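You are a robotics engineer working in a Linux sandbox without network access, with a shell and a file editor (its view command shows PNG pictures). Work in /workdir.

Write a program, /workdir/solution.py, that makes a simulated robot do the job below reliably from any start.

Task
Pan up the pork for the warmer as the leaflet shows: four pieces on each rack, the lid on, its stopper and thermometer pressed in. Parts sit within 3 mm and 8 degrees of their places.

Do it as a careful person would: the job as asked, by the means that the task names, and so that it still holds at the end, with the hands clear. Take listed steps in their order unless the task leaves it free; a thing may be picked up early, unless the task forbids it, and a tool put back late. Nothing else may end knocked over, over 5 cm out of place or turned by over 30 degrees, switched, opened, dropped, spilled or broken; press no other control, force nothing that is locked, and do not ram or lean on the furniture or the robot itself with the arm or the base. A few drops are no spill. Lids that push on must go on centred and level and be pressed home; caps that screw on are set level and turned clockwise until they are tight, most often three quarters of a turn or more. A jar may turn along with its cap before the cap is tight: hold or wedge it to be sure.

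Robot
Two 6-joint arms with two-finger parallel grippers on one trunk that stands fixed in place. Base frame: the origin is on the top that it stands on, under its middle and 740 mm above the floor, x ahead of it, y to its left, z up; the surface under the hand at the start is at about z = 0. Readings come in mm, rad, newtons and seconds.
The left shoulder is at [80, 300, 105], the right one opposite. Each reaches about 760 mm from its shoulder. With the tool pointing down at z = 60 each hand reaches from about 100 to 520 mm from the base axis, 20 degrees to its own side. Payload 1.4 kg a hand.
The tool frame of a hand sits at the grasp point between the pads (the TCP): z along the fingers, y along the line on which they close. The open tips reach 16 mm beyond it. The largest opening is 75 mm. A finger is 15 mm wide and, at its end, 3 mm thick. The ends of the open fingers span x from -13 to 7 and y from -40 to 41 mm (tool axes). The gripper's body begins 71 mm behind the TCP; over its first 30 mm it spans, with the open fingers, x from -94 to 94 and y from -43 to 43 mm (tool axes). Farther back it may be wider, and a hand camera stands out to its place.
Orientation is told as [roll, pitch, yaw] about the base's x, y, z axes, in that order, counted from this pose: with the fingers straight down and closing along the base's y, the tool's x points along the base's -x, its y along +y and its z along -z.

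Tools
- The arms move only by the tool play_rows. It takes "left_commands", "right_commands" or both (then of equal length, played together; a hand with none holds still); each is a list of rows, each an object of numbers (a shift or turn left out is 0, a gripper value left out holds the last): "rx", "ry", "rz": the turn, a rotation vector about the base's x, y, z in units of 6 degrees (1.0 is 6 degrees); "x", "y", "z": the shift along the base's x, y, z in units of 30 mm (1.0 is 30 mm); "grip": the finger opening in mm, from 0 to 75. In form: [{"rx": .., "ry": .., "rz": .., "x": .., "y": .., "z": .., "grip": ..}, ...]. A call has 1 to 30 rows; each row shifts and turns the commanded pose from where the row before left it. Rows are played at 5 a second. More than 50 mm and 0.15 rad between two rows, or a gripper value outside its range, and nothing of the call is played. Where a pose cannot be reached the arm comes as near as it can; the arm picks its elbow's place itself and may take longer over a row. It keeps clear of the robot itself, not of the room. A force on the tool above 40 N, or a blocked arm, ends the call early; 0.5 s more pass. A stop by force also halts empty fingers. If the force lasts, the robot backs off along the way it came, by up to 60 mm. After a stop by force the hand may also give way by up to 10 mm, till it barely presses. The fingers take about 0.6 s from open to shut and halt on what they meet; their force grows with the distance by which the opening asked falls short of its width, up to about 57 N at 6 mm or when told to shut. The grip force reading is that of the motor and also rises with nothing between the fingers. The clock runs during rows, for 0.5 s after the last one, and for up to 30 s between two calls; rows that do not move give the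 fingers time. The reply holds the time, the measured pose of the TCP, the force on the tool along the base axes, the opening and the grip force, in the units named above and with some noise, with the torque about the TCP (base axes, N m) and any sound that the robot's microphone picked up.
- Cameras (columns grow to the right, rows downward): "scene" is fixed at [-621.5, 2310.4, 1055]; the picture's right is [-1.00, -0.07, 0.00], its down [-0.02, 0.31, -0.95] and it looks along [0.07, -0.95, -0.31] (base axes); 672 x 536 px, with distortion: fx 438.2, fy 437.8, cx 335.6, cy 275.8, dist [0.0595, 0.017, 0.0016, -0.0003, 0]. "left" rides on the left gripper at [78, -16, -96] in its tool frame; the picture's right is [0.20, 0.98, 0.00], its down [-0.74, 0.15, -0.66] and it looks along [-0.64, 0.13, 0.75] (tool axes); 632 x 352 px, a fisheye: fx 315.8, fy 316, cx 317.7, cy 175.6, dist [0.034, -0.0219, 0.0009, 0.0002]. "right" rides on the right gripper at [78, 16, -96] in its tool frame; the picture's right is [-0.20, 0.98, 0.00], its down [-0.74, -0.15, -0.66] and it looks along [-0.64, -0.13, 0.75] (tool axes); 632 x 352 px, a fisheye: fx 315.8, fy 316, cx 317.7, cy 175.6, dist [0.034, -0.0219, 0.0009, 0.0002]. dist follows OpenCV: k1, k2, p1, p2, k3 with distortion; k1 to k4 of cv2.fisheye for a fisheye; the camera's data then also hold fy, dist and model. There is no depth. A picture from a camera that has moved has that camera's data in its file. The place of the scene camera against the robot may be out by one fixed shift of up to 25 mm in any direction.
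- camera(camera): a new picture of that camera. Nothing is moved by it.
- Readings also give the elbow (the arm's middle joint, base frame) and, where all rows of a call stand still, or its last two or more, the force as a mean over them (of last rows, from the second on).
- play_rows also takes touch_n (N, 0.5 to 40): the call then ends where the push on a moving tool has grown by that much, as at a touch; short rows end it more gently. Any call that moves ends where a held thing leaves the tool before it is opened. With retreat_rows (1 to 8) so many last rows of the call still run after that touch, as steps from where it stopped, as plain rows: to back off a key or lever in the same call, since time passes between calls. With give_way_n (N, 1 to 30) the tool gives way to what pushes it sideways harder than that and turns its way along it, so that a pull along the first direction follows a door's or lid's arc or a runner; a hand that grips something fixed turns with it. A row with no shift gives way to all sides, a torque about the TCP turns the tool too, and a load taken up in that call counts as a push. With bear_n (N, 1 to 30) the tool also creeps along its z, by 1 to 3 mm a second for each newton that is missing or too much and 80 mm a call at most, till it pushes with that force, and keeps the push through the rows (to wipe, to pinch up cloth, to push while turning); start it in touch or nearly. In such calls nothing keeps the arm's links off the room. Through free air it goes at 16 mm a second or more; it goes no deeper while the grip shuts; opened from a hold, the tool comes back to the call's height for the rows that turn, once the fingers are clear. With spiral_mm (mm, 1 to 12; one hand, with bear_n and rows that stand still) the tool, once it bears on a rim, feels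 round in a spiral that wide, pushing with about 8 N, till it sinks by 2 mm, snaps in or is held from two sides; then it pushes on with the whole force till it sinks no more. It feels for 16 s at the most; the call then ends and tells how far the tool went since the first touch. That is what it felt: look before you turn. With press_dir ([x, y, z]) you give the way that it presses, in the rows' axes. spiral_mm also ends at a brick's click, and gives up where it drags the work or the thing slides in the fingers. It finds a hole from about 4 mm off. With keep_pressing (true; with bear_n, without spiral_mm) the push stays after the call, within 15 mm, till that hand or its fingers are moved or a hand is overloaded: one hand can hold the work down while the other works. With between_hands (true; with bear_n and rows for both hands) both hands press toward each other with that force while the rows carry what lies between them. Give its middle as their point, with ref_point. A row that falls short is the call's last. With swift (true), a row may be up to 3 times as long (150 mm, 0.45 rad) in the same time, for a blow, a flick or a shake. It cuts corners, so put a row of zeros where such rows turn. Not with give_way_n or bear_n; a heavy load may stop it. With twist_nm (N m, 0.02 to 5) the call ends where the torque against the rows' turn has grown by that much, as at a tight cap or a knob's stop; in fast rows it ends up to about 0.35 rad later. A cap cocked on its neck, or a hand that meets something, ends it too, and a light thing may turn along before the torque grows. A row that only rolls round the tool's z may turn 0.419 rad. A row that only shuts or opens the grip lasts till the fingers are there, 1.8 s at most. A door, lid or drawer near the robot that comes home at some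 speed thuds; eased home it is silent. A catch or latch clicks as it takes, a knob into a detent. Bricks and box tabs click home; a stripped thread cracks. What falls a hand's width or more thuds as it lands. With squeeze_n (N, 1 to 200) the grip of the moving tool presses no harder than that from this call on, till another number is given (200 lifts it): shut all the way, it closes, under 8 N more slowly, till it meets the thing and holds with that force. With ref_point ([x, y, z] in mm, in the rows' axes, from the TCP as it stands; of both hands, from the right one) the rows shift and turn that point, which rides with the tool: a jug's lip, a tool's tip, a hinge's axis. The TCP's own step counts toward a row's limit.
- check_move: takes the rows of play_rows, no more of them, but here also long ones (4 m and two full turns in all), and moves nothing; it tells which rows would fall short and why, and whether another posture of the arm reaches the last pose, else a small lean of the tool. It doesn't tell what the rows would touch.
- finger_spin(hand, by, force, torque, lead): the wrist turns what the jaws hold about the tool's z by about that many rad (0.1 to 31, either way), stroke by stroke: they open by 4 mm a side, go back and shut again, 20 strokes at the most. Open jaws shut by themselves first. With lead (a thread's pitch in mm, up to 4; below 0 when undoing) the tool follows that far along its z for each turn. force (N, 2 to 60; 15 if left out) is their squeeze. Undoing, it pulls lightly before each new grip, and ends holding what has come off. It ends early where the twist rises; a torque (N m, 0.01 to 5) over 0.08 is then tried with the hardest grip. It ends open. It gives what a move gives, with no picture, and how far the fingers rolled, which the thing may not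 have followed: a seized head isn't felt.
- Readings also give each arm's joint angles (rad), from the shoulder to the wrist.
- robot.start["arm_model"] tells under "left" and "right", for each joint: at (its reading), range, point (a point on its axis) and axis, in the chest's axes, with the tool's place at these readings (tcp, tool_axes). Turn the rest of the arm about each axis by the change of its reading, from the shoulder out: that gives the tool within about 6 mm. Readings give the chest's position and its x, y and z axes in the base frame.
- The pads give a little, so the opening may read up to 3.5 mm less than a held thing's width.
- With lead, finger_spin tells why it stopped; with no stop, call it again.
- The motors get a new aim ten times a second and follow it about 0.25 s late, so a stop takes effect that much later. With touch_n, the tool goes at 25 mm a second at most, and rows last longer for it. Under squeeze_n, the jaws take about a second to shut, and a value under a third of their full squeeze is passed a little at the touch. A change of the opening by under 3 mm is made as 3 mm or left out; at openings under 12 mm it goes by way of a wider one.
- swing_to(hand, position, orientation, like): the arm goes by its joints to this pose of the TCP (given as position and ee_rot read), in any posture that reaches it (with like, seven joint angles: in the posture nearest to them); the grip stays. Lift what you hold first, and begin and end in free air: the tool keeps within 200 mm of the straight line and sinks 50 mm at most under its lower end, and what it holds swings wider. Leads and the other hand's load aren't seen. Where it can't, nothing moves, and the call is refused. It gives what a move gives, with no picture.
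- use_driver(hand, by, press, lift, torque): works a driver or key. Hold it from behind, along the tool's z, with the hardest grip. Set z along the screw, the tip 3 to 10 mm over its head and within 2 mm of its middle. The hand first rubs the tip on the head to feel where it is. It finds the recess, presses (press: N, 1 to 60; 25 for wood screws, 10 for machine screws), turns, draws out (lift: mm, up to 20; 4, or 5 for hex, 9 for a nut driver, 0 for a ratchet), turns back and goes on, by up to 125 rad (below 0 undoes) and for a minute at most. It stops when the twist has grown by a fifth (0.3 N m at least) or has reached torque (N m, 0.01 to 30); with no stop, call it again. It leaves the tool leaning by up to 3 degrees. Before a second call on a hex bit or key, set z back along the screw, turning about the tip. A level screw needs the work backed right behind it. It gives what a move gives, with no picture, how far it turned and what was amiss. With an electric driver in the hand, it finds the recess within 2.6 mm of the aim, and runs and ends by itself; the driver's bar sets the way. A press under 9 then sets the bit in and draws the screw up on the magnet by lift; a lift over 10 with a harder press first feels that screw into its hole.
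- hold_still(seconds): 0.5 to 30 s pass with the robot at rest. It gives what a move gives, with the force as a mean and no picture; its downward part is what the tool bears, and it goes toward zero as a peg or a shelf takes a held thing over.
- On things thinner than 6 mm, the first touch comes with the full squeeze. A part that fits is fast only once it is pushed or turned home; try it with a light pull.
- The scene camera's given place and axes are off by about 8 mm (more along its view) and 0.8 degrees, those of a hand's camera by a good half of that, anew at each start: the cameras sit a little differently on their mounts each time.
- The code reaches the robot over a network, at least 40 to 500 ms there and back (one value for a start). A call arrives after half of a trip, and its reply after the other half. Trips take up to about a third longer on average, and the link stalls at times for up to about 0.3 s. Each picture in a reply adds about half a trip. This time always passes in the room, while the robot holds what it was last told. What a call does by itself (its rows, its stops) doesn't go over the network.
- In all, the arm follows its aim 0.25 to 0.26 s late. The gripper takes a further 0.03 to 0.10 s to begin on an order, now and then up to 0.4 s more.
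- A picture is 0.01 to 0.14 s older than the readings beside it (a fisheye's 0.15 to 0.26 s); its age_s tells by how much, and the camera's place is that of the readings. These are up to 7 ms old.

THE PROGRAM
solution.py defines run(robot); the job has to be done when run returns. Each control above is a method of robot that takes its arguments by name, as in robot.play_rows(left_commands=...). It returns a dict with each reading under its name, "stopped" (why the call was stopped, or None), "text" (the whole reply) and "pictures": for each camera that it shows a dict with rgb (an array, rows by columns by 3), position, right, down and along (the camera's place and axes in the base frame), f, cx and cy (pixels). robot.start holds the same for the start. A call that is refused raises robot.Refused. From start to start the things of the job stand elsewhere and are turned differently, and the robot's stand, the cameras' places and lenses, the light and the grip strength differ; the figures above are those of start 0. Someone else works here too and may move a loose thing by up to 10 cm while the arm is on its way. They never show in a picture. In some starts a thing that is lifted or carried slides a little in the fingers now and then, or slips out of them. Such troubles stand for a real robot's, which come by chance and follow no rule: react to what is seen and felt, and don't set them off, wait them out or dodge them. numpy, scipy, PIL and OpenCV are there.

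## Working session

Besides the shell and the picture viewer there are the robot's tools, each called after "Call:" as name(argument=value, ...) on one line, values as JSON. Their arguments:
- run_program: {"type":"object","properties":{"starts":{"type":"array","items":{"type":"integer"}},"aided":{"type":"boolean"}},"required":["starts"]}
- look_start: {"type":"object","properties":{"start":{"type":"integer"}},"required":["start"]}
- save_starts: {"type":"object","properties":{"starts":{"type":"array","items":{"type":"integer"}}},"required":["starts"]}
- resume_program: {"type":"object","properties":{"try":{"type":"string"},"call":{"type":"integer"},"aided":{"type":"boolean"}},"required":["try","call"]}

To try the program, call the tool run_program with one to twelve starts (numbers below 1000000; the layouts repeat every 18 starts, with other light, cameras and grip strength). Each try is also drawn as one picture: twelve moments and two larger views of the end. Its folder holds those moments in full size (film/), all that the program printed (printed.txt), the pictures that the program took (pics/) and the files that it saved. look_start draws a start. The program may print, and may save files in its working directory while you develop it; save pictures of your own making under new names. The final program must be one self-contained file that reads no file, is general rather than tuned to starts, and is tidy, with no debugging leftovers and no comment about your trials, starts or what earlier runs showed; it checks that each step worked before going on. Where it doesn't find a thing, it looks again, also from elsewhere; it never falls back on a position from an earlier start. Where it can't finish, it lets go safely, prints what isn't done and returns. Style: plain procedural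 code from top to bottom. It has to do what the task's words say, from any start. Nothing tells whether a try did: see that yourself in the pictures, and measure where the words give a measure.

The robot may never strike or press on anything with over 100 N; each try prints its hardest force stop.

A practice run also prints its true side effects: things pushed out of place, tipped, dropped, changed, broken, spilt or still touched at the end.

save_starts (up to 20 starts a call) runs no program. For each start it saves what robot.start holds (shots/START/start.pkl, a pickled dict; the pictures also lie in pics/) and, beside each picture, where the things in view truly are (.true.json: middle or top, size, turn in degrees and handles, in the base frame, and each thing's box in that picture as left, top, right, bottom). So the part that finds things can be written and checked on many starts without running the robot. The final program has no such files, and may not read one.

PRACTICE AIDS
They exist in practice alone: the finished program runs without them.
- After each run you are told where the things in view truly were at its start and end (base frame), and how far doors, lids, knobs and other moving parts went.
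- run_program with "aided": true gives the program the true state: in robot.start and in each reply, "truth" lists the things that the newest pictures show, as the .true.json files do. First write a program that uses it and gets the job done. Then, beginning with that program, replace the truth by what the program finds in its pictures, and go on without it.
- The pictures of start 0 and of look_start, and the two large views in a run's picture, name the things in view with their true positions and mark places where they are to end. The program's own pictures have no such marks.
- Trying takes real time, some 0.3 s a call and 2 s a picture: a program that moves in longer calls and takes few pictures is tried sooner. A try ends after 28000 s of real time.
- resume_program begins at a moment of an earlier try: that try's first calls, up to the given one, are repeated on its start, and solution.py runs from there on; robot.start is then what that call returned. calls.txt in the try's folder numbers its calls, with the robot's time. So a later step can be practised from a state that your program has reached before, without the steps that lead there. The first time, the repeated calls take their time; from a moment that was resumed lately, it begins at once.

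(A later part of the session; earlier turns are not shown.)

```bash
cd /workdir; cat src/j_plan.py src/k_handle.py src/l_job.py; cat dev/shim.py
```

```text
# ------------------------------------------------------------------ grasps and plans

BACKED_OFF = shift(15, 0, -65)
FIRST_LIFT = 45.0


def grasp_family(points, tip_depth, opening, pitches, tilts=(0, 1, 1), yaw=0.0):
    """Grasps round each (x, z, cost) point of a thing, which the finger tips pass by tip_depth.

    The hand pitches about the line on which it closes and tilts across it; both are given in
    degrees as the largest angle, the step, and the angle that counts as one unit of cost.
    """
    poses, costs = [], []
    for (x, z, cost), pitch, tilt in product(points, *(np.arange(-most, most + 1, step) for most, step, _ in (pitches, tilts))):
        beyond = np.clip((tip_depth - 6 * abs(np.sin(pitch * DEG))) / np.cos(pitch * DEG), 3.5, 14)
        poses.append(shift(x, 0, z) @ turn(2, yaw) @ turn(0, tilt * DEG) @ turn(1, pitch * DEG) @ FINGERS_DOWN @ shift(z=beyond - 16))
        costs.append(cost + (pitch / pitches[2]) ** 2 + abs(tilt) / tilts[2])
    return Record(poses=np.array(poses), costs=np.array(costs), opening=opening)


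def set_handling(kind, *families, width, squeeze=200, sway=12 * DEG, engages=8, press=0):
    """How a kind is held, the usual grasps first; sway is the tilt that it bears on the way."""
    vars(kind).update(families=families, width=width, squeeze=squeeze, sway=sway, engages=engages, press=press)


set_handling(PORK, grasp_family([(0, 20, 0)], 10.5, 56, (50, 10, 40), (10, 10, 8)),
             grasp_family([(0, 20, 4), (0, 26, 4.5), (0, 30, 6), (-15, 26, 6), (15, 26, 6)], 10.5, 50, (45, 15, 40), (30, 10, 12)),
             width=42, squeeze=5.5, sway=np.pi)
set_handling(LOW_RACK, grasp_family([(0, LOW_DECK + 22, 0)], 12, 36, (48, 8, 40), yaw=np.pi / 2), width=4)
set_handling(TALL_RACK, grasp_family([(0, TALL_DECK + 22, 0)], 12, 36, (48, 8, 40), yaw=np.pi / 2), width=4)
set_handling(LID, grasp_family([(0, 107.3, 0)], 14, 44, (49, 7, 50), (49, 7, 60)), width=10, engages=14)
set_handling(STOPPER, grasp_family([(0, 22, 0)], 7, 40, (56, 4, 30)), width=16, squeeze=30, sway=np.pi, engages=13, press=15)
set_handling(THERMOMETER, grasp_family([(0, 32, 0)], 5, 58, (56, 4, 40)), width=42, squeeze=30, sway=np.pi, engages=28, press=15)


def pose_of(place):
    return place.parent.pose @ place.offset if place.parent else place.offset


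def symmetries(kind):
    return turn(2, np.arange(0, 2 * np.pi, kind.period or np.pi / 18))


def stroke_costs(arm, tools, strokes, around, opening, wanted):
    """What tight joints and tight gaps make straight strokes of the tool cost; infinite where they can't be made."""
    costs = np.full(wanted.shape, np.inf)
    samples = np.repeat(tools[wanted][:, None], 4, axis=1)
    samples[..., :3, 3] += np.linspace(0, 1, 4)[:, None] * np.broadcast_to(strokes, wanted.shape + (3,))[wanted][:, None]
    joints = joints_for(arm, samples)
    room, gap = joint_room(joints).min(1), np.zeros(len(joints))
    gap[room > 0.05] = clearance(arm, joints[room > 0.05].reshape(-1, 6), around, opening).reshape(-1, 4).min(1)
    costs[wanted] = np.where(gap > 0.5, 4 * np.maximum(0.25 - room, 0) + 0.15 * np.maximum(7 - gap, 0), np.inf)
    return costs


def access(world, arm, thing, pose, family, rise=None):
    """Per grasp, the best way to have a hand at a thing with this pose and to get both away from there.

    With a rise the thing must go straight up by so much; without, it may also come toward the arm.
    """
    kind, around = thing.kind, obstacles(world, thing)
    turns, grasps = symmetries(kind), family.poses
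    tools = pose @ turns[:, None] @ grasps
    balls = hand_balls(arm, family.opening)
    fits = (distance_to([(shift(), kind.slabs)], carry(grasps, balls[:, 1:4]), 20) > balls[:, 4]).all(1)
    costs = stroke_costs(arm, tools, tools[..., :3, :3] @ BACKED_OFF[:3, 3], around, family.opening, np.tile(fits, (len(turns), 1)))
    lifts, lift_costs = np.zeros(costs.shape + (3,)), np.full(costs.shape, np.inf)
    inward, points = unit((mount(arm.hand) - pose)[:3, 3] * [1, 1, 0]), carry(pose, hull(kind))
    for slant in (0,) if rise else (0, 0.4, 0.9):
        lift = (rise or FIRST_LIFT) * (UP + slant * inward)
        if slant == 0 or distance_to(around, points + np.linspace(0.3, 1, 4)[:, None, None] * lift, 4).min() > 3:
            wanted = np.isfinite(costs) & np.isinf(lift_costs)
            lifts[wanted] = lift
            lift_costs[wanted] = stroke_costs(arm, tools, lift, around, kind.width, wanted)[wanted] + slant
    best = (costs + lift_costs).argmin(0), np.arange(len(grasps))
    return Record(family=family, costs=(costs + lift_costs)[best], turns=turns[best[0]], lifts=lifts[best],
                  joints=np.nan_to_num(solve_joints(arm.hand, tools[best])))


def transfer(arm, thing, place, taking, giving):
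    family = taking.family
    costs = family.costs + taking.costs + giving.costs + np.sum((giving.joints - taking.joints)[:, 3:] ** 2, 1) / 12
    best = costs.argmin()
    return Record(arm=arm, thing=thing, place=place, cost=costs[best], lift=taking.lifts[best], opening=family.opening,
                  grasp=taking.turns[best] @ family.poses[best])


def cheapest(plans):
    return min(plans, key=lambda plan: plan.cost)


def free_spots(world, thing):
    """Places on the grate or the table where a thing would lie free, those between the arms first."""
    grate = next(other for other in world.things if other.kind is GRATE)
    around, points = obstacles(world, thing), hull(thing.kind)
    draws = world.random.uniform((90, -300, 0), (560, 620, np.pi), (3000, 3))
    for x, y, yaw in draws[np.argsort(np.hypot(draws[:, 0] - 280, draws[:, 1]) * world.random.uniform(1, 3, len(draws)))]:
        pose = shift(x, y) @ turn(2, yaw)
        footprint = carry(pose, points)
        on_grate = thing.kind is PORK and np.all(np.abs(carry(inverse(grate.pose), footprint)[:, :2]) < (146, 128))
        on_table = np.all((footprint[:, :2] > world.table[0]) & (footprint[:, :2] < world.table[1]))
        others = [solid for solid in around if not (on_grate and solid[1] is GRATE.slabs)]
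        pose[2, 3] = GRATE_TOP if on_grate else 0
        if on_table and distance_to(others, carry(pose, points), 16).min() > 15:
            yield Record(kind=thing.kind, parent=None, offset=pose, rise=None)


def relays(world, thing, places, family):
    """Plans that bring a thing to a free spot from which an arm can take it on to one of the places."""
    arms, usual, plans = list(world.arms.values()), thing.kind.families[0], []
    taking = {arm: access(world, arm, thing, thing.pose, family) for arm in arms}
    takers = [arm for arm in arms if np.isfinite(taking[arm].costs).any()]
    giving = {(arm, place): access(world, arm, thing, pose_of(place), usual, place.rise) for arm in arms for place in places}
    for spot in islice(free_spots(world, thing), 100 if takers else 0):
        there = {arm: access(world, arm, thing, spot.offset, usual) for arm in arms}
        onward = cheapest(transfer(arm, thing, place, there[arm], giving[arm, place]) for arm in arms for place in places)
        if np.isfinite(onward.cost):
            plan = cheapest(transfer(arm, thing, spot, taking[arm], there[arm] if family is usual
                                     else access(world, arm, thing, spot.offset, family)) for arm in takers)
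            plan.cost = 2.5 + plan.cost / 3 + onward.cost + (0.5 if spot.offset[2, 3] == 0 else 0)
            plans += [plan] * int(np.isfinite(plan.cost))
        if len(plans) == 10:
            break
    return plans


def choose_transfer(world, things, places):
    """The best way to get one of these things to one of these places, or to a spot on the way there."""
    kind, arms = things[0].kind, list(world.arms.values())
    for family in kind.families:
        taking = {(arm, thing): access(world, arm, thing, thing.pose, family) for arm in arms for thing in things}
        giving = {(arm, place): access(world, arm, things[0], pose_of(place), family, place.rise) for arm in arms for place in places}
        best = cheapest(transfer(arm, thing, place, taking[arm, thing], giving[arm, place])
                        for arm in arms for thing in things for place in places)
        if best.cost > 3.5:
            easiest = min(things, key=lambda thing: min((family.costs + taking[arm, thing].costs).min() for arm in arms))
            best = cheapest([best] + relays(world, easiest, places, family))
        if np.isfinite(best.cost):
            return best
    raise Setback(f"no arm can bring the {kind.name} to its place")


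# ------------------------------------------------------------------ taking and setting down

SET_DOWN = np.array([2.5, 2.5, 2.0, 1.5 * DEG, 1.5 * DEG, 3 * DEG])


def take(world, plan):
    """Grasp and lift a thing; false if it was not where the plan had it."""
    arm, thing, planned = plan.arm, plan.thing, plan.thing.pose
    make_room(world, arm)
    travel(world, arm, joints_for(arm, planned @ plan.grasp @ BACKED_OFF), plan.opening)
    loosen(world, thing, WANDER * 4)
    look(world, arm, thing)
    if not thing.seen:
        seek(world, thing)
        return False
    change = difference(thing.pose @ plan.grasp, planned @ plan.grasp)
    if length(change[:3]) > 9 or length(change[3:]) > 10 * DEG:
        return False
    planned = thing.pose
    slide(world, arm, planned @ plan.grasp @ shift(0, 0, -30))
    slide(world, arm, planned @ plan.grasp, 8, touch_n=20)
    look(world, arm, thing)
    if not thing.seen or length(thing.pose[:3, 3] - planned[:3, 3]) > 6:
        slide(world, arm, tool_pose(arm) @ BACKED_OFF)
        return False
    settle(world, arm, thing.pose @ plan.grasp, 1.0)
    grip(world, arm, 0, thing.kind.squeeze)
    if not -5 < arm.opening - thing.kind.width < 6:
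        raise Setback(f"the fingers closed to {arm.opening:.0f} mm on the {thing.kind.name}")
    miss = difference(inverse(tool_pose(arm)) @ thing.pose @ plan.grasp, np.eye(4))
    thing.grip = thing.first_grip = nudge(np.eye(4), miss * [1, 0, 1, 0, 1, 0]) @ inverse(plan.grasp)
    arm.held, thing.place = thing, None
    slide(world, arm, shift(*plan.lift) @ tool_pose(arm), 12)
    return True


def set_down(world, arm, place, opening):
    """Bring the held thing to a place, let go of it and look at the result."""
    thing = arm.held
    way = access(world, arm, thing, pose_of(place), Record(poses=inverse(thing.grip)[None], opening=opening), place.rise)
    if np.isinf(way.costs[0]):
        raise Setback(f"the {thing.kind.name} can't be set down as it is held")

    def tool_at(share):
        return shift(*share * way.lifts[0]) @ pose_of(place) @ way.turns[0] @ inverse(thing.grip)

    height = way.lifts[0][2]
    travel(world, arm, joints_for(arm, tool_at(1)))
    look(world, arm, place.parent)
    settle(world, arm, tool_at(1), 2.5)
    slide(world, arm, tool_at(thing.kind.engages / height), 10, touch_n=20)
    look(world, arm)
    settle(world, arm, tool_at(thing.kind.engages / height))
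    if thing.kind.press:
        play(world, arm, np.zeros((10, 6)), bear_n=thing.kind.press, spiral_mm=3, press_dir=[0, 0, -1])
    else:
        slide(world, arm, tool_at(1 / height), 5)
        settle(world, arm, tool_at(1 / height))
    arm.held = None
    grip(world, arm, opening)
    forget(world, thing, shift(*thing.pose[:2, 3], pose_of(place)[2, 3]) @ turn(2, heading(thing.pose)), SET_DOWN)
    thing.place = place if place.parent else None
    slide(world, arm, tool_pose(arm) @ shift(0, 0, -25), 10)
    slide(world, arm, tool_pose(arm) @ shift(0, 0, 25) @ BACKED_OFF)
    look(world, arm, thing)


def misfit(thing):
    """How far a thing is from its place: sideways, in height and in angle."""
    steps = [difference(thing.pose, pose_of(thing.place) @ symmetry) for symmetry in symmetries(thing.kind)]
    step = min(steps, key=lambda step: length(step[3:]))
    return np.array([length(step[:2]), abs(step[2]), length(step[3:5] if thing.kind.period == 0 else step[3:])])


def recover(world):
    """Let go and get the hands clear after a setback."""
    raise SystemExit


# ------------------------------------------------------------------ the job

PAN_FLOOR, LID_SEAT = 2.0, 58.0
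SLOTS = (-104.7, -40.0, 40.0, 104.7)


def steps_of_the_leaflet(world):
    """The places to fill, step by step."""
    pan, low_rack, tall_rack, lid = (next(thing for thing in world.things if thing.kind is kind)
                                     for kind in (PAN, LOW_RACK, TALL_RACK, LID))

    def place(kind, parent, offset, rise):
        return Record(kind=kind, parent=parent, offset=offset, rise=rise)

    def slots(rack, deck, rise):
        return [place(PORK, rack, shift(x, 0, deck + 1.2) @ turn(2, np.pi / 2), rise) for x in SLOTS]

    return [[place(LOW_RACK, pan, shift(z=PAN_FLOOR), 78)], slots(low_rack, LOW_DECK, 65),
            [place(TALL_RACK, pan, shift(z=PAN_FLOOR), 78)], slots(tall_rack, TALL_DECK, 52),
            [place(LID, pan, shift(z=LID_SEAT), 60)],
            [place(STOPPER, lid, shift(-GROMMET_X, 0, GROMMET_Z - 10), 32)],
            [place(THERMOMETER, lid, shift(GROMMET_X, 0, GROMMET_Z - 25), 42)]]


def fill(world, places):
    """Put a thing at each place and correct those that are off."""
    kind = places[0].kind
    for _ in range(4 + 4 * len(places)):
        placed = [thing for thing in world.things if thing.place in places]
        wrong = [thing for thing in placed if np.any(misfit(thing) > (2.2, 3, 5 * DEG)) and thing.tries < 2]
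        empty = [place for place in places if place not in [thing.place for thing in placed]]
        loose = [thing for thing in world.things if thing.kind is kind and thing.place is None and thing.pose is not None]
        if not wrong and not empty:
            return True
        try:
            plan = choose_transfer(world, wrong[:1], [wrong[0].place]) if wrong else choose_transfer(world, loose, empty)
            if take(world, plan):
                plan.thing.tries += bool(wrong)
                set_down(world, plan.arm, plan.place, plan.opening)
        except Setback as setback:
            print("setback:", setback)
            recover(world)
    return False


def assemble(world):
    for places in steps_of_the_leaflet(world):
        if not fill(world, places):
            print("not done:", places[0].kind.name)
            return
        for thing in world.things:
            if thing.place and thing.kind is not LID and places[0].kind in (TALL_RACK, LID) and thing.place not in places:
                thing.covered = True


def run(robot):
    world = new_world(robot)
    survey(world)
    assemble(world)
    for arm in world.arms.values():
        make_room(world, arm)


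# ---- development shim
import pickle as _pk, time as _tm, io as _io, os as _os, traceback as _tb
_RESUME = None
_KINDS = {k.name: k for k in WANTED}
_NAME = {'pan': 'small roaster pan', 'low rack': 'low pan rack', 'tall rack': 'tall pan rack', 'lid': 'domed pan lid', 'grate': 'cooling grate', 'pork': 'pork piece', 'stopper': 'vent stopper', 'thermometer': 'pan thermometer', 'leaflet': 'leaflet'}
class _P(_pk.Pickler):
    def persistent_id(s, o):
        if o is Record: return 'Record'
        if isinstance(o, _Proxy): return 'robot'
        if isinstance(o, Record) and hasattr(o, 'slabs'): return o.name
def _dumps(w):
    b = _io.BytesIO(); _P(b).dump(w); return b.getvalue()
def _loads(b, robot=None):
    u = _pk.Unpickler(_io.BytesIO(b)); u.persistent_load = lambda k: Record if k == 'Record' else robot if k == 'robot' else _KINDS[k]; return u.load()
_D = Record(world=None, robot=None, out=None, clock=0)
def _say(*a):
    if _D.out: print(f'[{_D.robot.n} {_D.clock:.0f}s]', *a, file=_D.out, flush=True)
class _Proxy:
    def __init__(s, robot):
        s._r = robot; s.start = robot.start; s.Refused = robot.Refused; s.n = 0; s.truth = []; s.all = []
        s.f = open('log.pkl', 'wb'); s._put('start', {}, robot.start)
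    def _put(s, name, args, r):
        d = {k: v for k, v in r.items() if k != 'pictures'}
        d['pictures'] = {h: {k: v for k, v in p.items() if k != 'rgb'} for h, p in r.get('pictures', {}).items()}
        if name == 'camera' and _D.world is not None and hasattr(_D.world, 'table'): d['world'] = _dumps(_D.world)
        if name == 'camera': s.truth = r.get('truth', []); s.all = s.truth + s.all
        _D.clock = r.get('clock', _D.clock); s.last = d
        _pk.dump((s.n, name, args, d), s.f); s.f.flush()
    def __getattr__(s, name):
        def call(**k):
            s.n += 1
            try: r = getattr(s._r, name)(**k)
            except s.Refused as e:
                _say('REFUSED', name, e); raise
            s._put(name, k, r)
            if r.get('stopped') or 'bear_n' in k or 'sound' in r.get('text', ''): _say('  TEXT', r.get('stopped'), '|', [l for l in r['text'].split('\n') if not l.startswith(('left_', 'right_', 'chest', 'clock'))], [r[h + '_wrist_force'] for h in SIDE if h + '_commands' in k])
            return r
        return call
def _true(w, t, pool=None):
    c = middle(t.kind, w.gauge @ t.pose)
    us = [u for u in (pool or _D.robot.truth) if u['name'] == _NAME.get(t.kind.name)]
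    return min(us, key=lambda u: length(c - u['centre'])) if us else None
def _err(w, t, pool=None):
    u = _true(w, t, pool)
    if u is None: return 'no truth'
    p = w.gauge @ t.pose; e = middle(t.kind, p) - u['centre']; dy = ((heading(p) / DEG - u['yaw'] + 90) % 180 - 90) * (t.kind.period > 0)
    return f"err {(turn(2, -heading(p))[:3, :3] @ e).round(1)} yaw {dy:.1f} tilt {np.arccos(min(p[2, 2], 1)) / DEG:.0f}/{u['tilt']}"
def _true_misfit(w, t):
    u, v = _true(w, t), _true(w, t.place.parent, _D.robot.all)
    if u is None or v is None: return ''
    y = heading(w.gauge @ t.place.parent.pose); y += ((v['yaw'] * DEG - y + np.pi / 2) % np.pi - np.pi / 2) * (abs((v['yaw'] * DEG - y + np.pi / 2) % np.pi - np.pi / 2) > .7 * DEG)
    rel = turn(2, -y)[:3, :3] @ (np.array(u['centre']) - v['centre'])
    return f"TRUE off {(rel[:2] - t.place.offset[:2, 3]).round(1)} z {u['foot_top_z']} yaw {(u['yaw'] - (y + heading(t.place.offset)) / DEG + 90) % 180 - 90:.0f} tilt {u['tilt']}"
def _wrap(name):
    def deco(f):
        g = globals()[name]; globals()[name] = lambda *a, **k: f(g, *a, **k)
    return deco
@_wrap('new_world')
def _(g, robot):
    _D.world = g(robot); _D.world.gauge = np.eye(4)
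    if _RESUME:
        f = open(_RESUME[0] + '/log.pkl', 'rb')
        while True:
            n, name, a, d = _pk.load(f)
            if n > _RESUME[1]: break
            if 'world' in d: b = d['world']
            if n == _RESUME[1]: break
        _D.world = _loads(b, robot)
        if 'left_position' in robot.start: note(_D.world, robot.start)
    return _D.world
@_wrap('steps_of_the_leaflet')
def _(g, w):
    new = g(w)
    if hasattr(w, 'steps'):
        for a, b in zip(sum(w.steps, []), sum(new, [])): vars(a).update(vars(b))
    else: w.steps = new
    return w.steps
@_wrap('survey')
def _(g, w):
    if _RESUME: return
    g(w); A, B = [], []
    for t in w.things:
        if t.pose is not None and t.kind in (PAN, GRATE, LOW_RACK, TALL_RACK, LID) and _true(w, t, _D.robot.all): A.append(t.pose[:2, 3]); B.append(_true(w, t, _D.robot.all)['centre'][:2])
    if len(A) > 2:
        A = np.array(A); B = np.array(B); a = A - A.mean(0); b = B - B.mean(0)
        w.gauge = shift(*B.mean(0)) @ turn(2, np.arctan2((a[:, 0] * b[:, 1] - a[:, 1] * b[:, 0]).sum(), (a * b).sum())) @ shift(*-A.mean(0))
    _say('SURVEY cpu %.0f' % _tm.process_time(), [t.kind.name for t in missing(w)])
    for t in w.things:
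        if t.pose is not None: _say('   ', t.kind.name, t.pose[:3, 3].round(), round(heading(t.pose) / DEG), _err(w, t, _D.robot.all))
@_wrap('choose_transfer')
def _(g, w, things, places):
    p = g(w, things, places); T = p.thing.pose @ p.grasp
    _say('PLAN', p.arm.hand, p.thing.kind.name, w.things.index(p.thing), p.thing.pose[:3, 3].round(), '->', pose_of(p.place)[:3, 3].round(), '' if p.place.parent else 'RELAY', 'cost %.1f lean %.0f tilt %.0f' % (p.cost, np.arccos(-T[2, 2]) / DEG, np.arcsin(T[2, 1]) / DEG), 'cpu %.0f' % _tm.process_time())
    return p
_fits = []
@_wrap('observe')
def _(g, w, v, t, *a):
    f = g(w, v, t, *a); _fits.append((t, f)); return f
@_wrap('refit_grip')
def _(g, w, v, t):
    before = t.grip; r = g(w, v, t); d = difference(t.grip, before); _say('  held', r, d[:3].round(1), (d[3:] / DEG).round(1), _err(w, t)); return r
@_wrap('follow')
def _(g, w, v, t):
    b = t.pose; r = g(w, v, t); _say('  FOLLOW', t.kind.name, w.things.index(t), r, (t.pose - b)[:3, 3].round(1), _err(w, t)); return r
@_wrap('look')
def _(g, w, arm, wanted=None):
    _fits.clear(); v = g(w, arm, wanted)
    _say('  look', ' '.join(f"{t.kind.name[:3]}{'' if f.good else '!'}:{f.share:.1f}/{f.score:.2f}/{f.surprise:.0f}" for t, f in _fits if f.share > .15), '|', wanted and (wanted.kind.name, wanted.seen, _err(w, wanted)))
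    return v
@_wrap('settle')
def _(g, w, arm, tool, *a):
    e0 = difference(tool_pose(arm), tool); n = _D.robot.n; g(w, arm, tool, *a); e = difference(tool_pose(arm), tool)
    _say('  settle', _D.robot.n - n, e0[:3].round(1), e[:3].round(1), '%.1f deg' % (length(e[3:]) / DEG), _D.robot.last.get(arm.hand + '_wrist_force'))
@_wrap('grip')
def _(g, w, arm, *a):
    g(w, arm, *a); _say('  grip', a, arm.opening, _D.robot.last[arm.hand + '_grip_force'])
@_wrap('set_down')
def _(g, w, arm, *a):
    t = arm.held; g(w, arm, *a)
    if t.place: _say('PLACED', t.kind.name, (misfit(t) / [1, 1, DEG]).round(1), _true_misfit(w, t))
@_wrap('recover')
def _(g, *a):
    _say('RECOVER', _tb.format_exc()[-700:]); return g(*a)
_run = run
def run(robot):
    np.set_printoptions(precision=2, suppress=True, linewidth=200)
    t = _tm.time(); _D.robot = _Proxy(robot); _D.out = open('dev.txt', 'w')
    try: _run(_D.robot)
    except SystemExit: pass
    except BaseException: _say(_tb.format_exc()); raise
    _say('END real %.0f s, cpu %.0f s' % (_tm.time() - t, _tm.process_time()))
```

```bash
cd /workdir; cut -c1-230 runs/007_start4/dev.txt
```

```text
[42 83s] SURVEY cpu 39 []
[42 83s]     pan [312. 267.  -0.] 87 err [-0.2 -0.7 -0.1] yaw -0.0 tilt 0/0
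[42 83s]     grate [324. -94.   0.] 95 err [0.1 0.2 0.1] yaw 0.0 tilt 0/0
[42 83s]     low rack [203. 693.   0.] 69 err [ 0.1  0.2 -0.5] yaw -0.1 tilt 0/0
[42 83s]     tall rack [429. 594.  -0.] 98 err [ 1.1  0.3 -0.3] yaw 0.4 tilt 0/0
[42 83s]     lid [527. 248.  -0.] 87 err [-1.1 -0.1 -0.5] yaw 0.3 tilt 0/0
[42 83s]     holder [527. -41.  -0.] 89 no truth
[42 83s]     leaflet [656. 636.   0.] -91 err [ 2.  -2.5  2.1] yaw -0.5 tilt 0/0
[42 83s]     pork [ 371. -305.   -1.] 170 err [-0.6 -0.9 -1. ] yaw -1.3 tilt 4/0
[42 83s]     pork [ 407. -155.   18.] 151 err [ 1.  -0.4  0. ] yaw 0.7 tilt 0/0
[42 83s]     pork [146. -34.   0.] 88 err [ 2.9 -1.1  0. ] yaw -1.1 tilt 9/0
[42 83s]     pork [ 241. -209.   18.] -178 err [-0.1 -0.8 -0.1] yaw 1.8 tilt 4/0
[42 83s]     pork [252. -62.  19.] 1 err [-1.7  0.2  0.8] yaw -0.2 tilt 2/0
[42 83s]     pork [381.  27.  18.] -179 err [-0.6 -1.4 -0.2] yaw -1.7 tilt 4/0
[42 83s]     pork [245.  15.  19.] 9 err [-0.9  2.6  1.2] yaw 0.2 tilt 1/0
[42 83s]     pork [386. -50.  19.] 13 err [-0.8  0.7  0.9] yaw 4.1 tilt 5/0
[42 83s]     stopper [603.  26.  -0.] 0 err [-0.2 -0.2 -0.5] yaw -0.0 tilt 1/0
[42 83s]     thermometer [ 649. -158.    1.] 0 err [-1.4 -1.   1.3] yaw -0.0 tilt 6/0
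[42 83s] PLAN left low rack 2 [203. 693.   0.] -> [312. 267.   2.]  cost 1.0 lean 0 tilt 0 cpu 39
[44 120s]   look low:0.9/0.71/2 | ('low rack', np.True_, 'err [-0.5 -0.1 -0.5] yaw -0.1 tilt 0/0')
[47 125s]   look low:0.8/0.60/4 | ('low rack', np.True_, 'err [-0.  -0.8 -0.5] yaw -0.0 tilt 0/0')
[47 125s]   settle 0 [-0.9 -0.2  0.3] [-0.9 -0.2  0.3] 0.3 deg None
[48 126s]   grip (0, 200) 3.5 55.3
[52 138s]   held True [-0.8  0.1 -0.3] [-0.2  0.  -0.3] err [-1.2 -1.4 -1.7] yaw -0.3 tilt 1/1
[52 138s]   FOLLOW pan 0 False [0. 0. 0.] err [-0.2 -0.6 -0.1] yaw -0.0 tilt 0/0
[52 138s]   look pan!:0.6/0.37/5 tal!:0.8/0.42/3 hol:1.0/0.60/17 por:0.8/0.38/4 | ('pan', False, 'err [-0.2 -0.6 -0.1] yaw -0.0 tilt 0/0')
[53 140s]   settle 1 [2.7 2.2 5.5] [ 0.1 -1.2  0.6] 0.4 deg [0.9, 1.1, -0.6]
[55 143s]   held True [-0.1  0.3  0.3] [0.2 0.1 0.1] err [-0.6 -0.6 -0.8] yaw -0.4 tilt 0/0
[55 143s]   look pan:0.3/0.64/5 tal!:0.6/0.30/2 hol:0.7/0.65/14 por:0.2/0.61/1 | None
[59 149s]   settle 4 [ 1.1 -0.1  2.9] [ 0.1 -0.3  0. ] 0.2 deg [0.6, -0.6, -2.5]
[62 153s]   settle 2 [1.3 0.  3.5] [0.3 0.1 0.4] 0.2 deg [0.1, 0.2, 0.4]
[63 154s]   grip (36,) 35.5 0.0
[66 158s]   look pan:0.6/0.64/2 low:0.9/0.84/1 tal!:0.8/0.38/3 hol:0.9/0.59/13 por:0.7/0.69/2 | ('low rack', np.True_, 'err [-0.6 -0.6 -0.7] yaw 0.5 tilt 0/0')
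[66 158s] PLACED low rack [0.9 1.9 0.3] TRUE off [-1. -1.] z [4.0, 45.0] yaw -0 tilt 0
[66 158s] PLAN left pork 13 [245.  15.  19.] -> [310. 227.  13.]  cost 0.7 lean 9 tilt 0 cpu 41
[68 161s]   FOLLOW pork 13 True [-7.2 -1.5 -0.2] err [-4.3  2.9  0.6] yaw 3.1 tilt 13/0
[68 161s]   look pan:0.6/0.64/5 gra:0.4/0.67/9 low:0.7/0.76/2 hol:0.2/0.60/2 por:0.4/0.69/2 por:1.0/0.71/1 por:0.4/0.46/1 por:0.9/0.40/5 por:1.0/0.42/4 por!:1.0/0.24/2 por:0.3/0.69/1 por:1.0/0.35/2 | ('pork', True, 'err [-4.3  2.9
[68 161s] PLAN left pork 12 [381.  28.  18.] -> [310. 228.  14.]  cost 0.8 lean 17 tilt 1 cpu 42
[70 164s]   look pan:0.5/0.44/3 gra:0.2/0.75/3 low:0.5/0.54/1 lid:0.3/0.61/4 hol:0.5/0.36/6 por:1.0/0.59/0 por:1.0/0.47/5 por:0.8/0.54/5 sto:1.0/0.54/6 | ('pork', np.True_, 'err [ 1.1 -0.8 -0.1] yaw -1.1 tilt 3/0')
[73 169s]   look pan:0.3/0.42/1 lid:0.2/0.61/2 hol:0.3/0.37/8 por:0.5/0.62/1 por:0.9/0.47/7 por:0.8/0.44/2 sto!:0.8/0.45/5 the:0.2/0.88/1 | ('pork', np.True_, 'err [ 1.7 -0.6 -0.3] yaw -0.6 tilt 3/0')
[74 171s]   settle 1 [ 2.9 -1.1  2.9] [ 0.6 -0.2 -0.2] 0.4 deg [1.5, -0.3, 0.6]
[75 172s]   grip (0, 5.5) 43.1 3.1
[78 178s]   held True [ 1.5 -0.2  0.5] [-0.2  2.5 -1. ] err [ 2.4  0.  -1.6] yaw 0.7 tilt 2/4
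[78 178s]   look pan:0.5/0.69/1 gra:0.2/0.86/0 low:0.7/0.67/1 tal!:0.7/0.27/3 hol:1.0/0.60/16 por!:0.7/0.31/9 sto:1.0/0.54/4 | ('low rack', np.True_, 'err [-0.6 -0.5 -0.2] yaw 0.4 tilt 0/0')
[80 181s]   settle 2 [ 1.5 -1.6  5. ] [ 0.1  1.2 -0.2] 0.4 deg [0.5, 0.7, -0.8]
[82 184s]   held True [-1.  0. -0.] [ 0.1 -1.3  0.3] err [ 0.9 -0.3 -0.9] yaw 0.0 tilt 2/7
[82 184s]   FOLLOW tall rack 3 False [0. 0. 0.] err [ 1.8  1.4 -0.3] yaw 0.5 tilt 0/0
[82 184s]   look pan!:0.4/0.29/3 low:0.7/0.70/1 tal!:0.6/0.12/9 hol:0.9/0.47/19 por:0.4/0.46/4 sto!:0.6/0.42/3 | None
[86 190s]   settle 4 [ 0.5 -0.3  2.7] [-0.5  0.1 -0.2] 0.6 deg [-0.1, 0.2, -1.2]
[91 196s]   settle 4 [1.1 0.3 3.3] [ 0.5 -0.  -0.5] 0.2 deg [-0.1, -0.2, -1.5]
[92 198s]   grip (56,) 55.5 0.0
[95 201s]   look pan!:0.7/0.31/11 gra:0.2/0.61/1 low:0.8/0.75/1 lid!:0.2/0.25/2 hol:1.0/0.70/17 por:1.0/0.50/4 por:0.3/0.41/13 por:0.8/0.42/7 | ('pork', np.True_, 'err [ 1.9 -0.8 -0.3] yaw 1.3 tilt 2/0')
[95 201s] PLACED pork [1.9 0.7 2.1] TRUE off [-0.   1.2] z [13.0, 53.0] yaw -0 tilt 0
[95 201s] PLAN left pork 13 [240.  14.  21.] -> [315. 307.  13.]  cost 1.0 lean 12 tilt 0 cpu 43
[97 205s]   FOLLOW pork 12 True [ -2.4 -13.2  11.5] err [ 4.9 12.5 11.2] yaw -0.1 tilt 2/0
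[97 205s]   look pan:0.6/0.59/6 gra:0.4/0.68/6 low:0.5/0.63/2 por:0.3/0.74/1 por:1.0/0.70/1 por:0.3/0.46/0 por:0.8/0.41/3 por!:0.8/0.09/8 por:1.0/0.36/2 por:0.3/0.72/0 por:0.7/0.45/4 | ('pork', np.True_, 'err [-3.8  2.5  2.6] yaw 
[100 209s]   look pan:0.5/0.75/1 gra:0.3/0.70/1 low!:0.3/0.44/2 por:1.0/0.74/1 por:0.8/0.46/4 por!:0.6/0.31/0 por:0.9/0.40/1 | ('pork', np.True_, 'err [-3.3  2.2  1.5] yaw 3.0 tilt 9/0')
[104 215s]   settle 4 [ 0.8 -1.3  2.4] [ 0.4  0.4 -0.6] 0.3 deg [-0.2, 1.8, -0.6]
[105 217s]   grip (0, 5.5) 43.5 5.5
[108 223s]   held True [ 0.7 -0.   0.6] [0.1 0.9 0.7] err [-4.   0.5  0.5] yaw 0.5 tilt 1/9
[108 223s]   look pan:0.5/0.61/2 low:0.4/0.90/1 tal!:0.9/0.36/4 por:0.6/0.52/9 por!:0.2/0.28/1 | ('low rack', np.True_, 'err [ 0.   0.4 -0.2] yaw 0.4 tilt 0/0')
[109 224s]   settle 1 [-2.4 -2.5  3.1] [ 0.4 -1.1 -0.4] 0.8 deg [0.7, -0.7, -0.9]
[111 228s]   held True [3.3 0.7 2.3] [-0.6  6.9 -1.5] err [-3.8  1.2 -3.4] yaw 3.1 tilt 6/10
[111 228s]   FOLLOW tall rack 3 False [0. 0. 0.] err [ 0.8 -0.5 -0.3] yaw 0.3 tilt 0/0
[111 228s]   look pan!:0.4/0.23/3 low:0.5/0.82/2 tal!:0.7/0.14/7 por:0.8/0.48/8 | None
[114 233s]   settle 3 [ 1.1  1.2 -0.2] [-0.1 -0.4 -0.1] 0.3 deg [0.2, 0.3, -1.4]
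[119 240s]   settle 4 [ 1.2 -1.   4.3] [-0.7  0.4 -1.4] 0.4 deg [-0.4, 0.1, -0.5]
[120 241s]   grip (56,) 55.7 0.0
[123 244s]   FOLLOW tall rack 3 False [0. 0. 0.] err [ 0.7 -0.6 -0.3] yaw 0.3 tilt 0/0
[123 244s]   look pan:0.7/0.43/17 low:0.6/0.83/6 tal!:0.9/0.12/3 lid!:0.2/0.28/10 por:1.0/0.50/3 por:1.0/0.46/2 por:0.4/0.51/5 | ('pork', np.True_, 'err [-1.7  1.3  0.8] yaw 1.8 tilt 1/0')
[123 244s] PLACED pork [1.4 0.2 1.9] TRUE off [0.9 1.9] z [13.0, 53.0] yaw -0 tilt 0
[123 244s] PLAN left pork 14 [387. -50.  19.] -> [318. 371.  14.]  cost 1.8 lean 27 tilt -1 cpu 45
[125 249s]   look pan:0.5/0.45/1 gra:0.3/0.75/6 lid:0.2/0.75/0 hol:0.6/0.53/12 por:1.0/0.64/0 por:0.5/0.49/13 por:0.2/0.39/4 por:1.0/0.40/1 sto:0.7/0.52/5 the:0.7/0.91/2 | ('pork', np.True_, 'err [-1.7  1.   1.1] yaw 3.1 tilt 3/0'
[128 253s]   look pan!:0.4/0.34/2 gra:0.2/0.52/2 lid:0.2/0.76/1 hol:0.3/0.59/8 por:1.0/0.44/1 por:0.9/0.40/1 sto:0.5/0.51/2 the:0.4/0.84/1 | ('pork', np.True_, 'err [-1.8  0.4  0.9] yaw 3.0 tilt 3/0')
[132 259s]   settle 4 [0.9 0.6 1. ] [-0.3 -0.1 -0.2] 0.3 deg [-0.8, -0.1, -1.2]
[133 261s]   grip (0, 5.5) 43.7 5.5
[136 267s]   held True [ 0.7 -0.1 -0.5] [ 0.   0.3 -0.5] err [-3.5  0.4  0.5] yaw 3.2 tilt 2/2
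[136 267s]   look pan:0.4/0.48/1 low:0.2/0.75/5 tal!:0.9/0.39/2 lid!:0.2/0.26/2 por:0.5/0.59/2 por:0.5/0.35/1 | ('low rack', np.True_, 'err [-0.1 -0.4 -0.1] yaw 0.6 tilt 0/0')
[137 269s]   settle 1 [-2.6 -2.1  2. ] [-0.7 -0.9 -0.1] 0.4 deg [0.2, -0.4, -1.7]
[139 272s]   held True [-2.2  0.1 -1. ] [ 0.1 -2.4  0.4] err [-3.4  0.4  2.2] yaw 3.0 tilt 3/4
[139 272s]   FOLLOW tall rack 3 False [0. 0. 0.] err [ 1.7  1.1 -0.3] yaw 0.5 tilt 0/0
[139 272s]   look pan!:0.4/0.34/4 low:0.2/0.65/1 tal!:0.7/0.13/7 lid:0.2/0.42/3 por!:0.6/0.26/5 por:0.9/0.44/3 | None
[143 278s]   settle 4 [0.5 0.9 3.5] [0.9 0.1 1.2] 0.2 deg [0.6, 0.4, -1.1]
[148 285s]   settle 4 [ 0.5 -0.4  1.2] [ 0.3 -0.2  0.8] 0.2 deg [0.1, -0.2, 1.3]
[149 286s]   grip (56,) 55.6 0.0
[152 289s]   FOLLOW tall rack 3 False [0. 0. 0.] err [ 1.5  0.4 -0.3] yaw 0.4 tilt 0/0
[152 289s]   look pan!:0.6/0.25/3 low:0.4/0.66/1 tal!:0.7/0.19/2 lid!:0.2/0.29/3 por:0.9/0.47/1 por:0.9/0.61/1 por:0.9/0.46/2 | ('pork', np.True_, 'err [-4.3  0.1  1.6] yaw 2.3 tilt 1/0')
[152 289s] PLACED pork [1.3 1.1 1. ] TRUE off [0.6 3.5] z [13.0, 53.0] yaw -3 tilt 0
[152 289s] PLAN left pork 11 [250. -61.  19.] -> [309. 162.  13.]  cost 1.8 lean 28 tilt 3 cpu 46
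[154 294s]   look pan:0.7/0.46/3 gra:0.5/0.77/3 hol!:1.0/0.64/29 por:0.7/0.62/1 por:0.3/0.78/1 por:0.8/0.51/3 por:1.0/0.64/2 por:0.6/0.44/13 | ('pork', np.True_, 'err [-2.5 -0.1  0.6] yaw -0.2 tilt 4/0')
[157 298s]   FOLLOW pork 11 True [-2.8 -1.8 -3.8] err [-2.2 -0.3 -3.5] yaw 1.7 tilt 12/0
[157 298s]   look pan!:0.5/0.16/20 gra:0.4/0.65/1 hol:0.9/0.46/6 por!:0.3/0.33/1 por:0.4/0.70/3 por!:0.9/0.34/4 por!:0.6/0.06/14 por:0.9/0.47/2 | ('pork', True, 'err [-2.2 -0.3 -3.5] yaw 1.7 tilt 12/0')
[161 305s]   settle 4 [-1.3 -0.6  4.7] [1.3 1.  1.1] 0.3 deg [0.4, 0.3, -0.8]
[162 307s]   grip (0, 5.5) 42.5 8.8
[165 312s]   held True [2.1 0.2 0.3] [ 0.   4.1 -0.1] err [-3.1  0.8 -5.1] yaw 1.3 tilt 5/11
[165 312s]   look pan!:0.4/0.34/1 gra:0.3/0.78/0 low:0.2/0.78/2 hol:1.0/0.64/19 por:0.6/0.78/1 por:0.6/0.42/6 por!:0.7/0.24/2 por!:0.5/0.25/5 sto:1.0/0.49/4 | ('low rack', np.True_, 'err [-0.5  0.1 -0.3] yaw 0.6 tilt 0/0')
[166 314s]   settle 1 [-2.9 -0.6  3.9] [ 0.6 -0.2  0.7] 0.3 deg [1.0, -0.2, -1.5]
[168 317s]   held True [-0.9 -0.1  0.2] [-0.2  0.8 -0.1] err [-1.   1.5 -5.2] yaw 1.0 tilt 0/17
[168 317s]   look pan:0.5/0.45/6 gra:0.3/0.73/4 lid:0.2/0.42/3 hol!:1.0/0.58/38 por!:0.4/0.14/7 por!:0.3/0.26/6 por:0.2/0.46/9 sto!:0.5/0.35/6 | None
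[172 322s]   settle 4 [0.5 1.9 1.7] [-0.9 -0.2 -0.3] 0.4 deg [0.3, -1.1, -2.0]
[177 329s]   settle 4 [ 1.  -0.7  3.3] [ 1.  -0.1  0.1] 0.6 deg [-0.2, 1.1, -0.4]
[178 330s]   grip (56,) 56.4 0.1
[181 333s]   look pan!:0.7/0.23/2 gra:0.4/0.84/1 low:0.2/0.63/1 lid!:0.2/0.35/2 hol:1.0/0.67/22 por:1.0/0.70/2 por:0.8/0.37/3 por!:0.5/0.28/4 por!:0.5/0.18/11 por!:0.4/0.26/11 | ('pork', np.True_, 'err [-2.1  1.6  0.3] yaw 1.0 til
[181 333s] PLACED pork [1.4 0.1 2. ] TRUE off [1.2 4.7] z [13.0, 53.0] yaw 1 tilt 0
[181 333s] PLAN left pork 14 [318. 370.  11.] -> [315. 372.  14.]  cost 4.8 lean 15 tilt -1 cpu 49
[183 338s]   look pan:0.4/0.45/4 low:0.4/0.58/3 tal!:0.7/0.44/2 lid!:0.2/0.17/1 por:0.7/0.36/2 por:0.7/0.63/3 por:0.8/0.43/2 por:1.0/0.43/3 | ('pork', np.True_, 'err [-2.1 -0.1 -1.1] yaw 1.7 tilt 2/0')
[186 343s]   look pan!:0.3/0.37/3 low!:0.2/0.43/2 tal!:0.6/0.24/4 lid!:0.2/0.26/2 por!:0.6/0.33/5 por:0.7/0.54/1 por:0.9/0.44/2 | ('pork', np.True_, 'err [-2.2  0.2 -0.9] yaw 1.8 tilt 2/0')
[190 348s]   settle 4 [ 2.3 -0.6  1.4] [-0.  -0.3  0.1] 0.2 deg [0.6, 0.0, 0.2]
[191 350s]   grip (0, 5.5) 42.8 7.0
[194 353s]   held True [ 1.3 -0.2 -0.6] [ 0.2  1.1 -0.2] err [-2.7  0.1 -0.3] yaw 1.9 tilt 1/2
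[194 353s]   look pan:0.3/0.58/1 low:0.2/0.73/1 tal:0.8/0.46/2 lid!:0.3/0.25/1 por:0.3/0.55/1 por:0.5/0.69/2 por:0.6/0.37/6 | ('low rack', np.True_, 'err [-0.7 -0.9 -0.4] yaw 0.7 tilt 0/0')
[194 353s]   settle 0 [-0.7  0.9  0.3] [-0.7  0.9  0.3] 1.3 deg None
[196 357s]   held True [-0.3  0.  -0.1] [0.  0.1 0.1] err [-1.8  1.3 -0.3] yaw 1.7 tilt 1/4
[196 357s]   look pan:0.3/0.40/5 low:0.2/0.52/3 tal!:0.7/0.29/3 lid!:0.2/0.24/1 por!:0.6/0.23/2 por:0.8/0.40/1 | None
[200 363s]   settle 4 [ 0.9 -0.3  4.3] [ 0.3  0.2 -1.2] 0.1 deg [0.1, -0.2, -1.6]
[202 365s]   settle 1 [1.3 0.4 2.5] [0.2 0.2 0.2] 0.3 deg [-0.1, -0.7, -0.9]
[203 367s]   grip (50,) 49.7 0.1
[206 370s]   look pan:0.4/0.47/2 low:0.3/0.60/1 tal!:0.7/0.40/1 lid!:0.2/0.24/3 por:0.5/0.39/1 por:0.7/0.69/1 por:0.9/0.40/1 por:1.0/0.45/2 | ('pork', np.True_, 'err [-3.   0.2  1.1] yaw 2.3 tilt 1/0')
[206 370s] PLACED pork [1.6 0.7 1.2] TRUE off [-1.4  1.5] z [13.0, 53.0] yaw -2 tilt 0
[206 370s] PLAN left tall rack 3 [428. 595.  -0.] -> [311. 268.   2.]  cost 0.4 lean 24 tilt 0 cpu 49
[208 373s]   look tal:0.9/0.60/2 lid!:0.2/0.30/3 lea:0.5/0.61/3 | ('tall rack', np.True_, 'err [ 1.2  0.6 -0.4] yaw 0.5 tilt 0/0')
[211 378s]   look tal:0.9/0.48/3 lea:0.5/0.56/2 | ('tall rack', np.True_, 'err [ 1.3  0.8 -0.5] yaw 0.4 tilt 0/0')
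[215 383s]   settle 4 [ 3.3 -0.3  3.7] [-0.8  1.6  2.9] 0.4 deg [-0.9, -0.3, 0.0]
[216 385s]   grip (0, 200) 3.6 55.3
[219 391s]   held True [ 0.5  0.5 -0.3] [-0.3 -0.2 -0.4] err [ 0.6 -1.8  1.1] yaw 0.0 tilt 1/0
[219 391s]   look pan:0.5/0.49/24 gra:0.3/0.36/15 lid!:0.2/0.15/4 por:0.2/0.43/1 por!:0.2/0.27/1 por!:0.4/0.24/2 por:0.6/0.42/5 | ('pan', np.True_, 'err [-0.3  3.  -0.1] yaw -0.2 tilt 0/0')
[220 393s]   settle 1 [3.  2.2 3.4] [0.8 0.5 0.5] 0.5 deg [1.7, 0.2, 0.0]
[222 397s]   held True [-0.3 -0.3  0.6] [-0.  -0.1 -0.1] err [ 0.1 -1.5  0.1] yaw 0.1 tilt 1/1
[222 397s]   FOLLOW pork 14 False [0. 0. 0.] err [-1.9  0.2  1.2] yaw 1.7 tilt 1/0
[222 397s]   look pan!:0.6/0.33/18 gra:0.2/0.64/1 low!:0.2/0.37/4 lid!:0.2/0.26/5 hol:1.0/0.64/16 por!:0.6/0.19/4 por!:0.6/0.29/7 por!:0.8/0.23/2 por!:1.0/0.14/1 | None
[224 400s]   settle 2 [-0.5 -0.6 -0.5] [ 0.1 -0.1 -0.1] 0.1 deg [-0.3, 0.1, -1.8]
[229 407s]   settle 4 [ 0.7 -0.1  1.9] [1.2 0.2 1.3] 0.6 deg [0.3, -0.4, 1.9]
[230 408s]   grip (36,) 35.6 0.1
[233 411s]   FOLLOW pork 11 False [0. 0. 0.] err [-2.3  1.2  1.1] yaw 0.7 tilt 2/0
[233 411s]   look pan:0.6/0.52/19 gra:0.3/0.84/5 low!:0.4/0.33/1 tal:0.9/0.83/1 lid!:0.2/0.25/2 por!:0.7/0.14/3 por!:0.7/0.23/7 por!:0.9/0.21/1 por!:1.0/0.27/3 por!:0.2/0.31/3 | ('tall rack', np.True_, 'err [ 0.9  0.2 -1.5] yaw 0.
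[233 411s] PLACED tall rack [2.  0.9 0.4] TRUE off [-0.1  3. ] z [4.0, 97.0] yaw -1 tilt 0
[233 411s] PLAN left pork 8 [ 408. -154.   19.] -> [306. 229.  64.]  cost 1.8 lean 40 tilt -0 cpu 51
[235 416s]   look gra:0.3/0.44/5 hol:1.0/0.61/25 por:1.0/0.46/2 por:1.0/0.61/1 sto:0.6/0.48/1 the:0.2/0.84/0 | ('pork', np.True_, 'err [-0.  -0.5  0.6] yaw 0.2 tilt 1/0')
[238 420s]   look gra:0.2/0.72/2 hol!:1.0/0.61/34 por:1.0/0.35/2 por:0.9/0.45/7 sto:0.4/0.60/1 | ('pork', np.True_, 'err [-0.3 -0.7  0.2] yaw 0.2 tilt 1/0')
[240 424s]   settle 2 [-0.  -1.3  1.9] [ 0.9  0.2 -0.2] 0.5 deg [0.9, -0.2, 0.5]
[241 426s]   grip (0, 5.5) 42.5 6.5
[244 432s]   held True [1.3 0.4 8.4] [-0.6  5.   1.5] err [-5.5  0.4 -8.5] yaw -0.4 tilt 5/1
[244 432s]   look pan:0.4/0.41/3 gra:0.3/0.74/2 tal:0.7/0.70/1 hol:1.0/0.64/18 | ('tall rack', np.True_, 'err [ 0.5  0.2 -1.2] yaw 0.4 tilt 0/0')
[245 434s]   settle 1 [ 7.6 -4.5 -3. ] [-0.1  2.2 -0. ] 0.2 deg [0.5, -0.4, -2.1]
[247 437s]   held True [0.2 0.2 0.1] [0.  1.4 0.5] err [-6.6  0.1 -8.1] yaw -1.9 tilt 1/6
[247 437s]   look pan!:0.5/0.23/18 gra:0.2/0.67/2 tal:0.8/0.54/6 hol:0.8/0.63/19 | None
[251 442s]   settle 4 [-1.2  0.2 -0.5] [-0.3 -0.4 -0.3] 0.1 deg [0.8, 0.4, -2.0]
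[256 449s]   settle 4 [ 1.2 -0.5  3.2] [ 0.2  0.6 -0.5] 0.1 deg [-0.9, -0.6, -2.5]
[257 450s]   grip (56,) 56.5 0.1
[260 453s]   look pan!:0.7/0.28/4 gra:0.3/0.63/2 tal:0.8/0.63/1 lid!:0.3/0.34/2 por:0.7/0.63/1 | ('pork', np.True_, 'err [-6.1 -0.4 -0.7] yaw -2.2 tilt 1/0')
[260 453s] PLACED pork [0.7 0.5 1.3] TRUE off [0.7 6.4] z [65.0, 105.0] yaw 1 tilt 0
[260 453s] PLAN right pork 10 [ 243. -209.   19.] -> [303. 164.  65.]  cost 3.2 lean 50 tilt -4 cpu 52
[263 462s]   FOLLOW grate 1 False [0. 0. 0.] err [-1.1 -1.6  0.2] yaw 0.2 tilt 0/0
[263 462s]   look gra!:0.7/0.02/9 por:0.8/0.85/6 por:1.0/0.43/10 | ('pork', np.True_, 'err [-2.2 -0.   0.5] yaw 2.6 tilt 4/0')
[266 465s]   look gra!:0.6/0.26/10 hol!:0.9/0.29/9 por:1.0/0.73/4 por:1.0/0.53/7 | ('pork', np.True_, 'err [-3.5 -0.3  0.2] yaw 2.3 tilt 5/0')
[270 470s]   settle 4 [-26.9  -0.6  23.4] [-26.9  -0.6  23.4] 2.3 deg [-0.8, -1.1, 5.2]
[271 472s]   grip (0, 5.5) 35.1 4.6
[271 472s] RECOVER Traceback (most recent call last):
  File "solution.py", line 1431, in fill
    if take(world, plan):
       ~~~~^^^^^^^^^^^^^
  File "solution.py", line 1344, in take
    raise Setback(f"the fingers closed to {arm.opening:.0f} mm on the {thing.kind.name}")
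<run_path>.Setback: the fingers closed to 35 mm on the pork

[271 472s] END real 943 s, cpu 52 s
```

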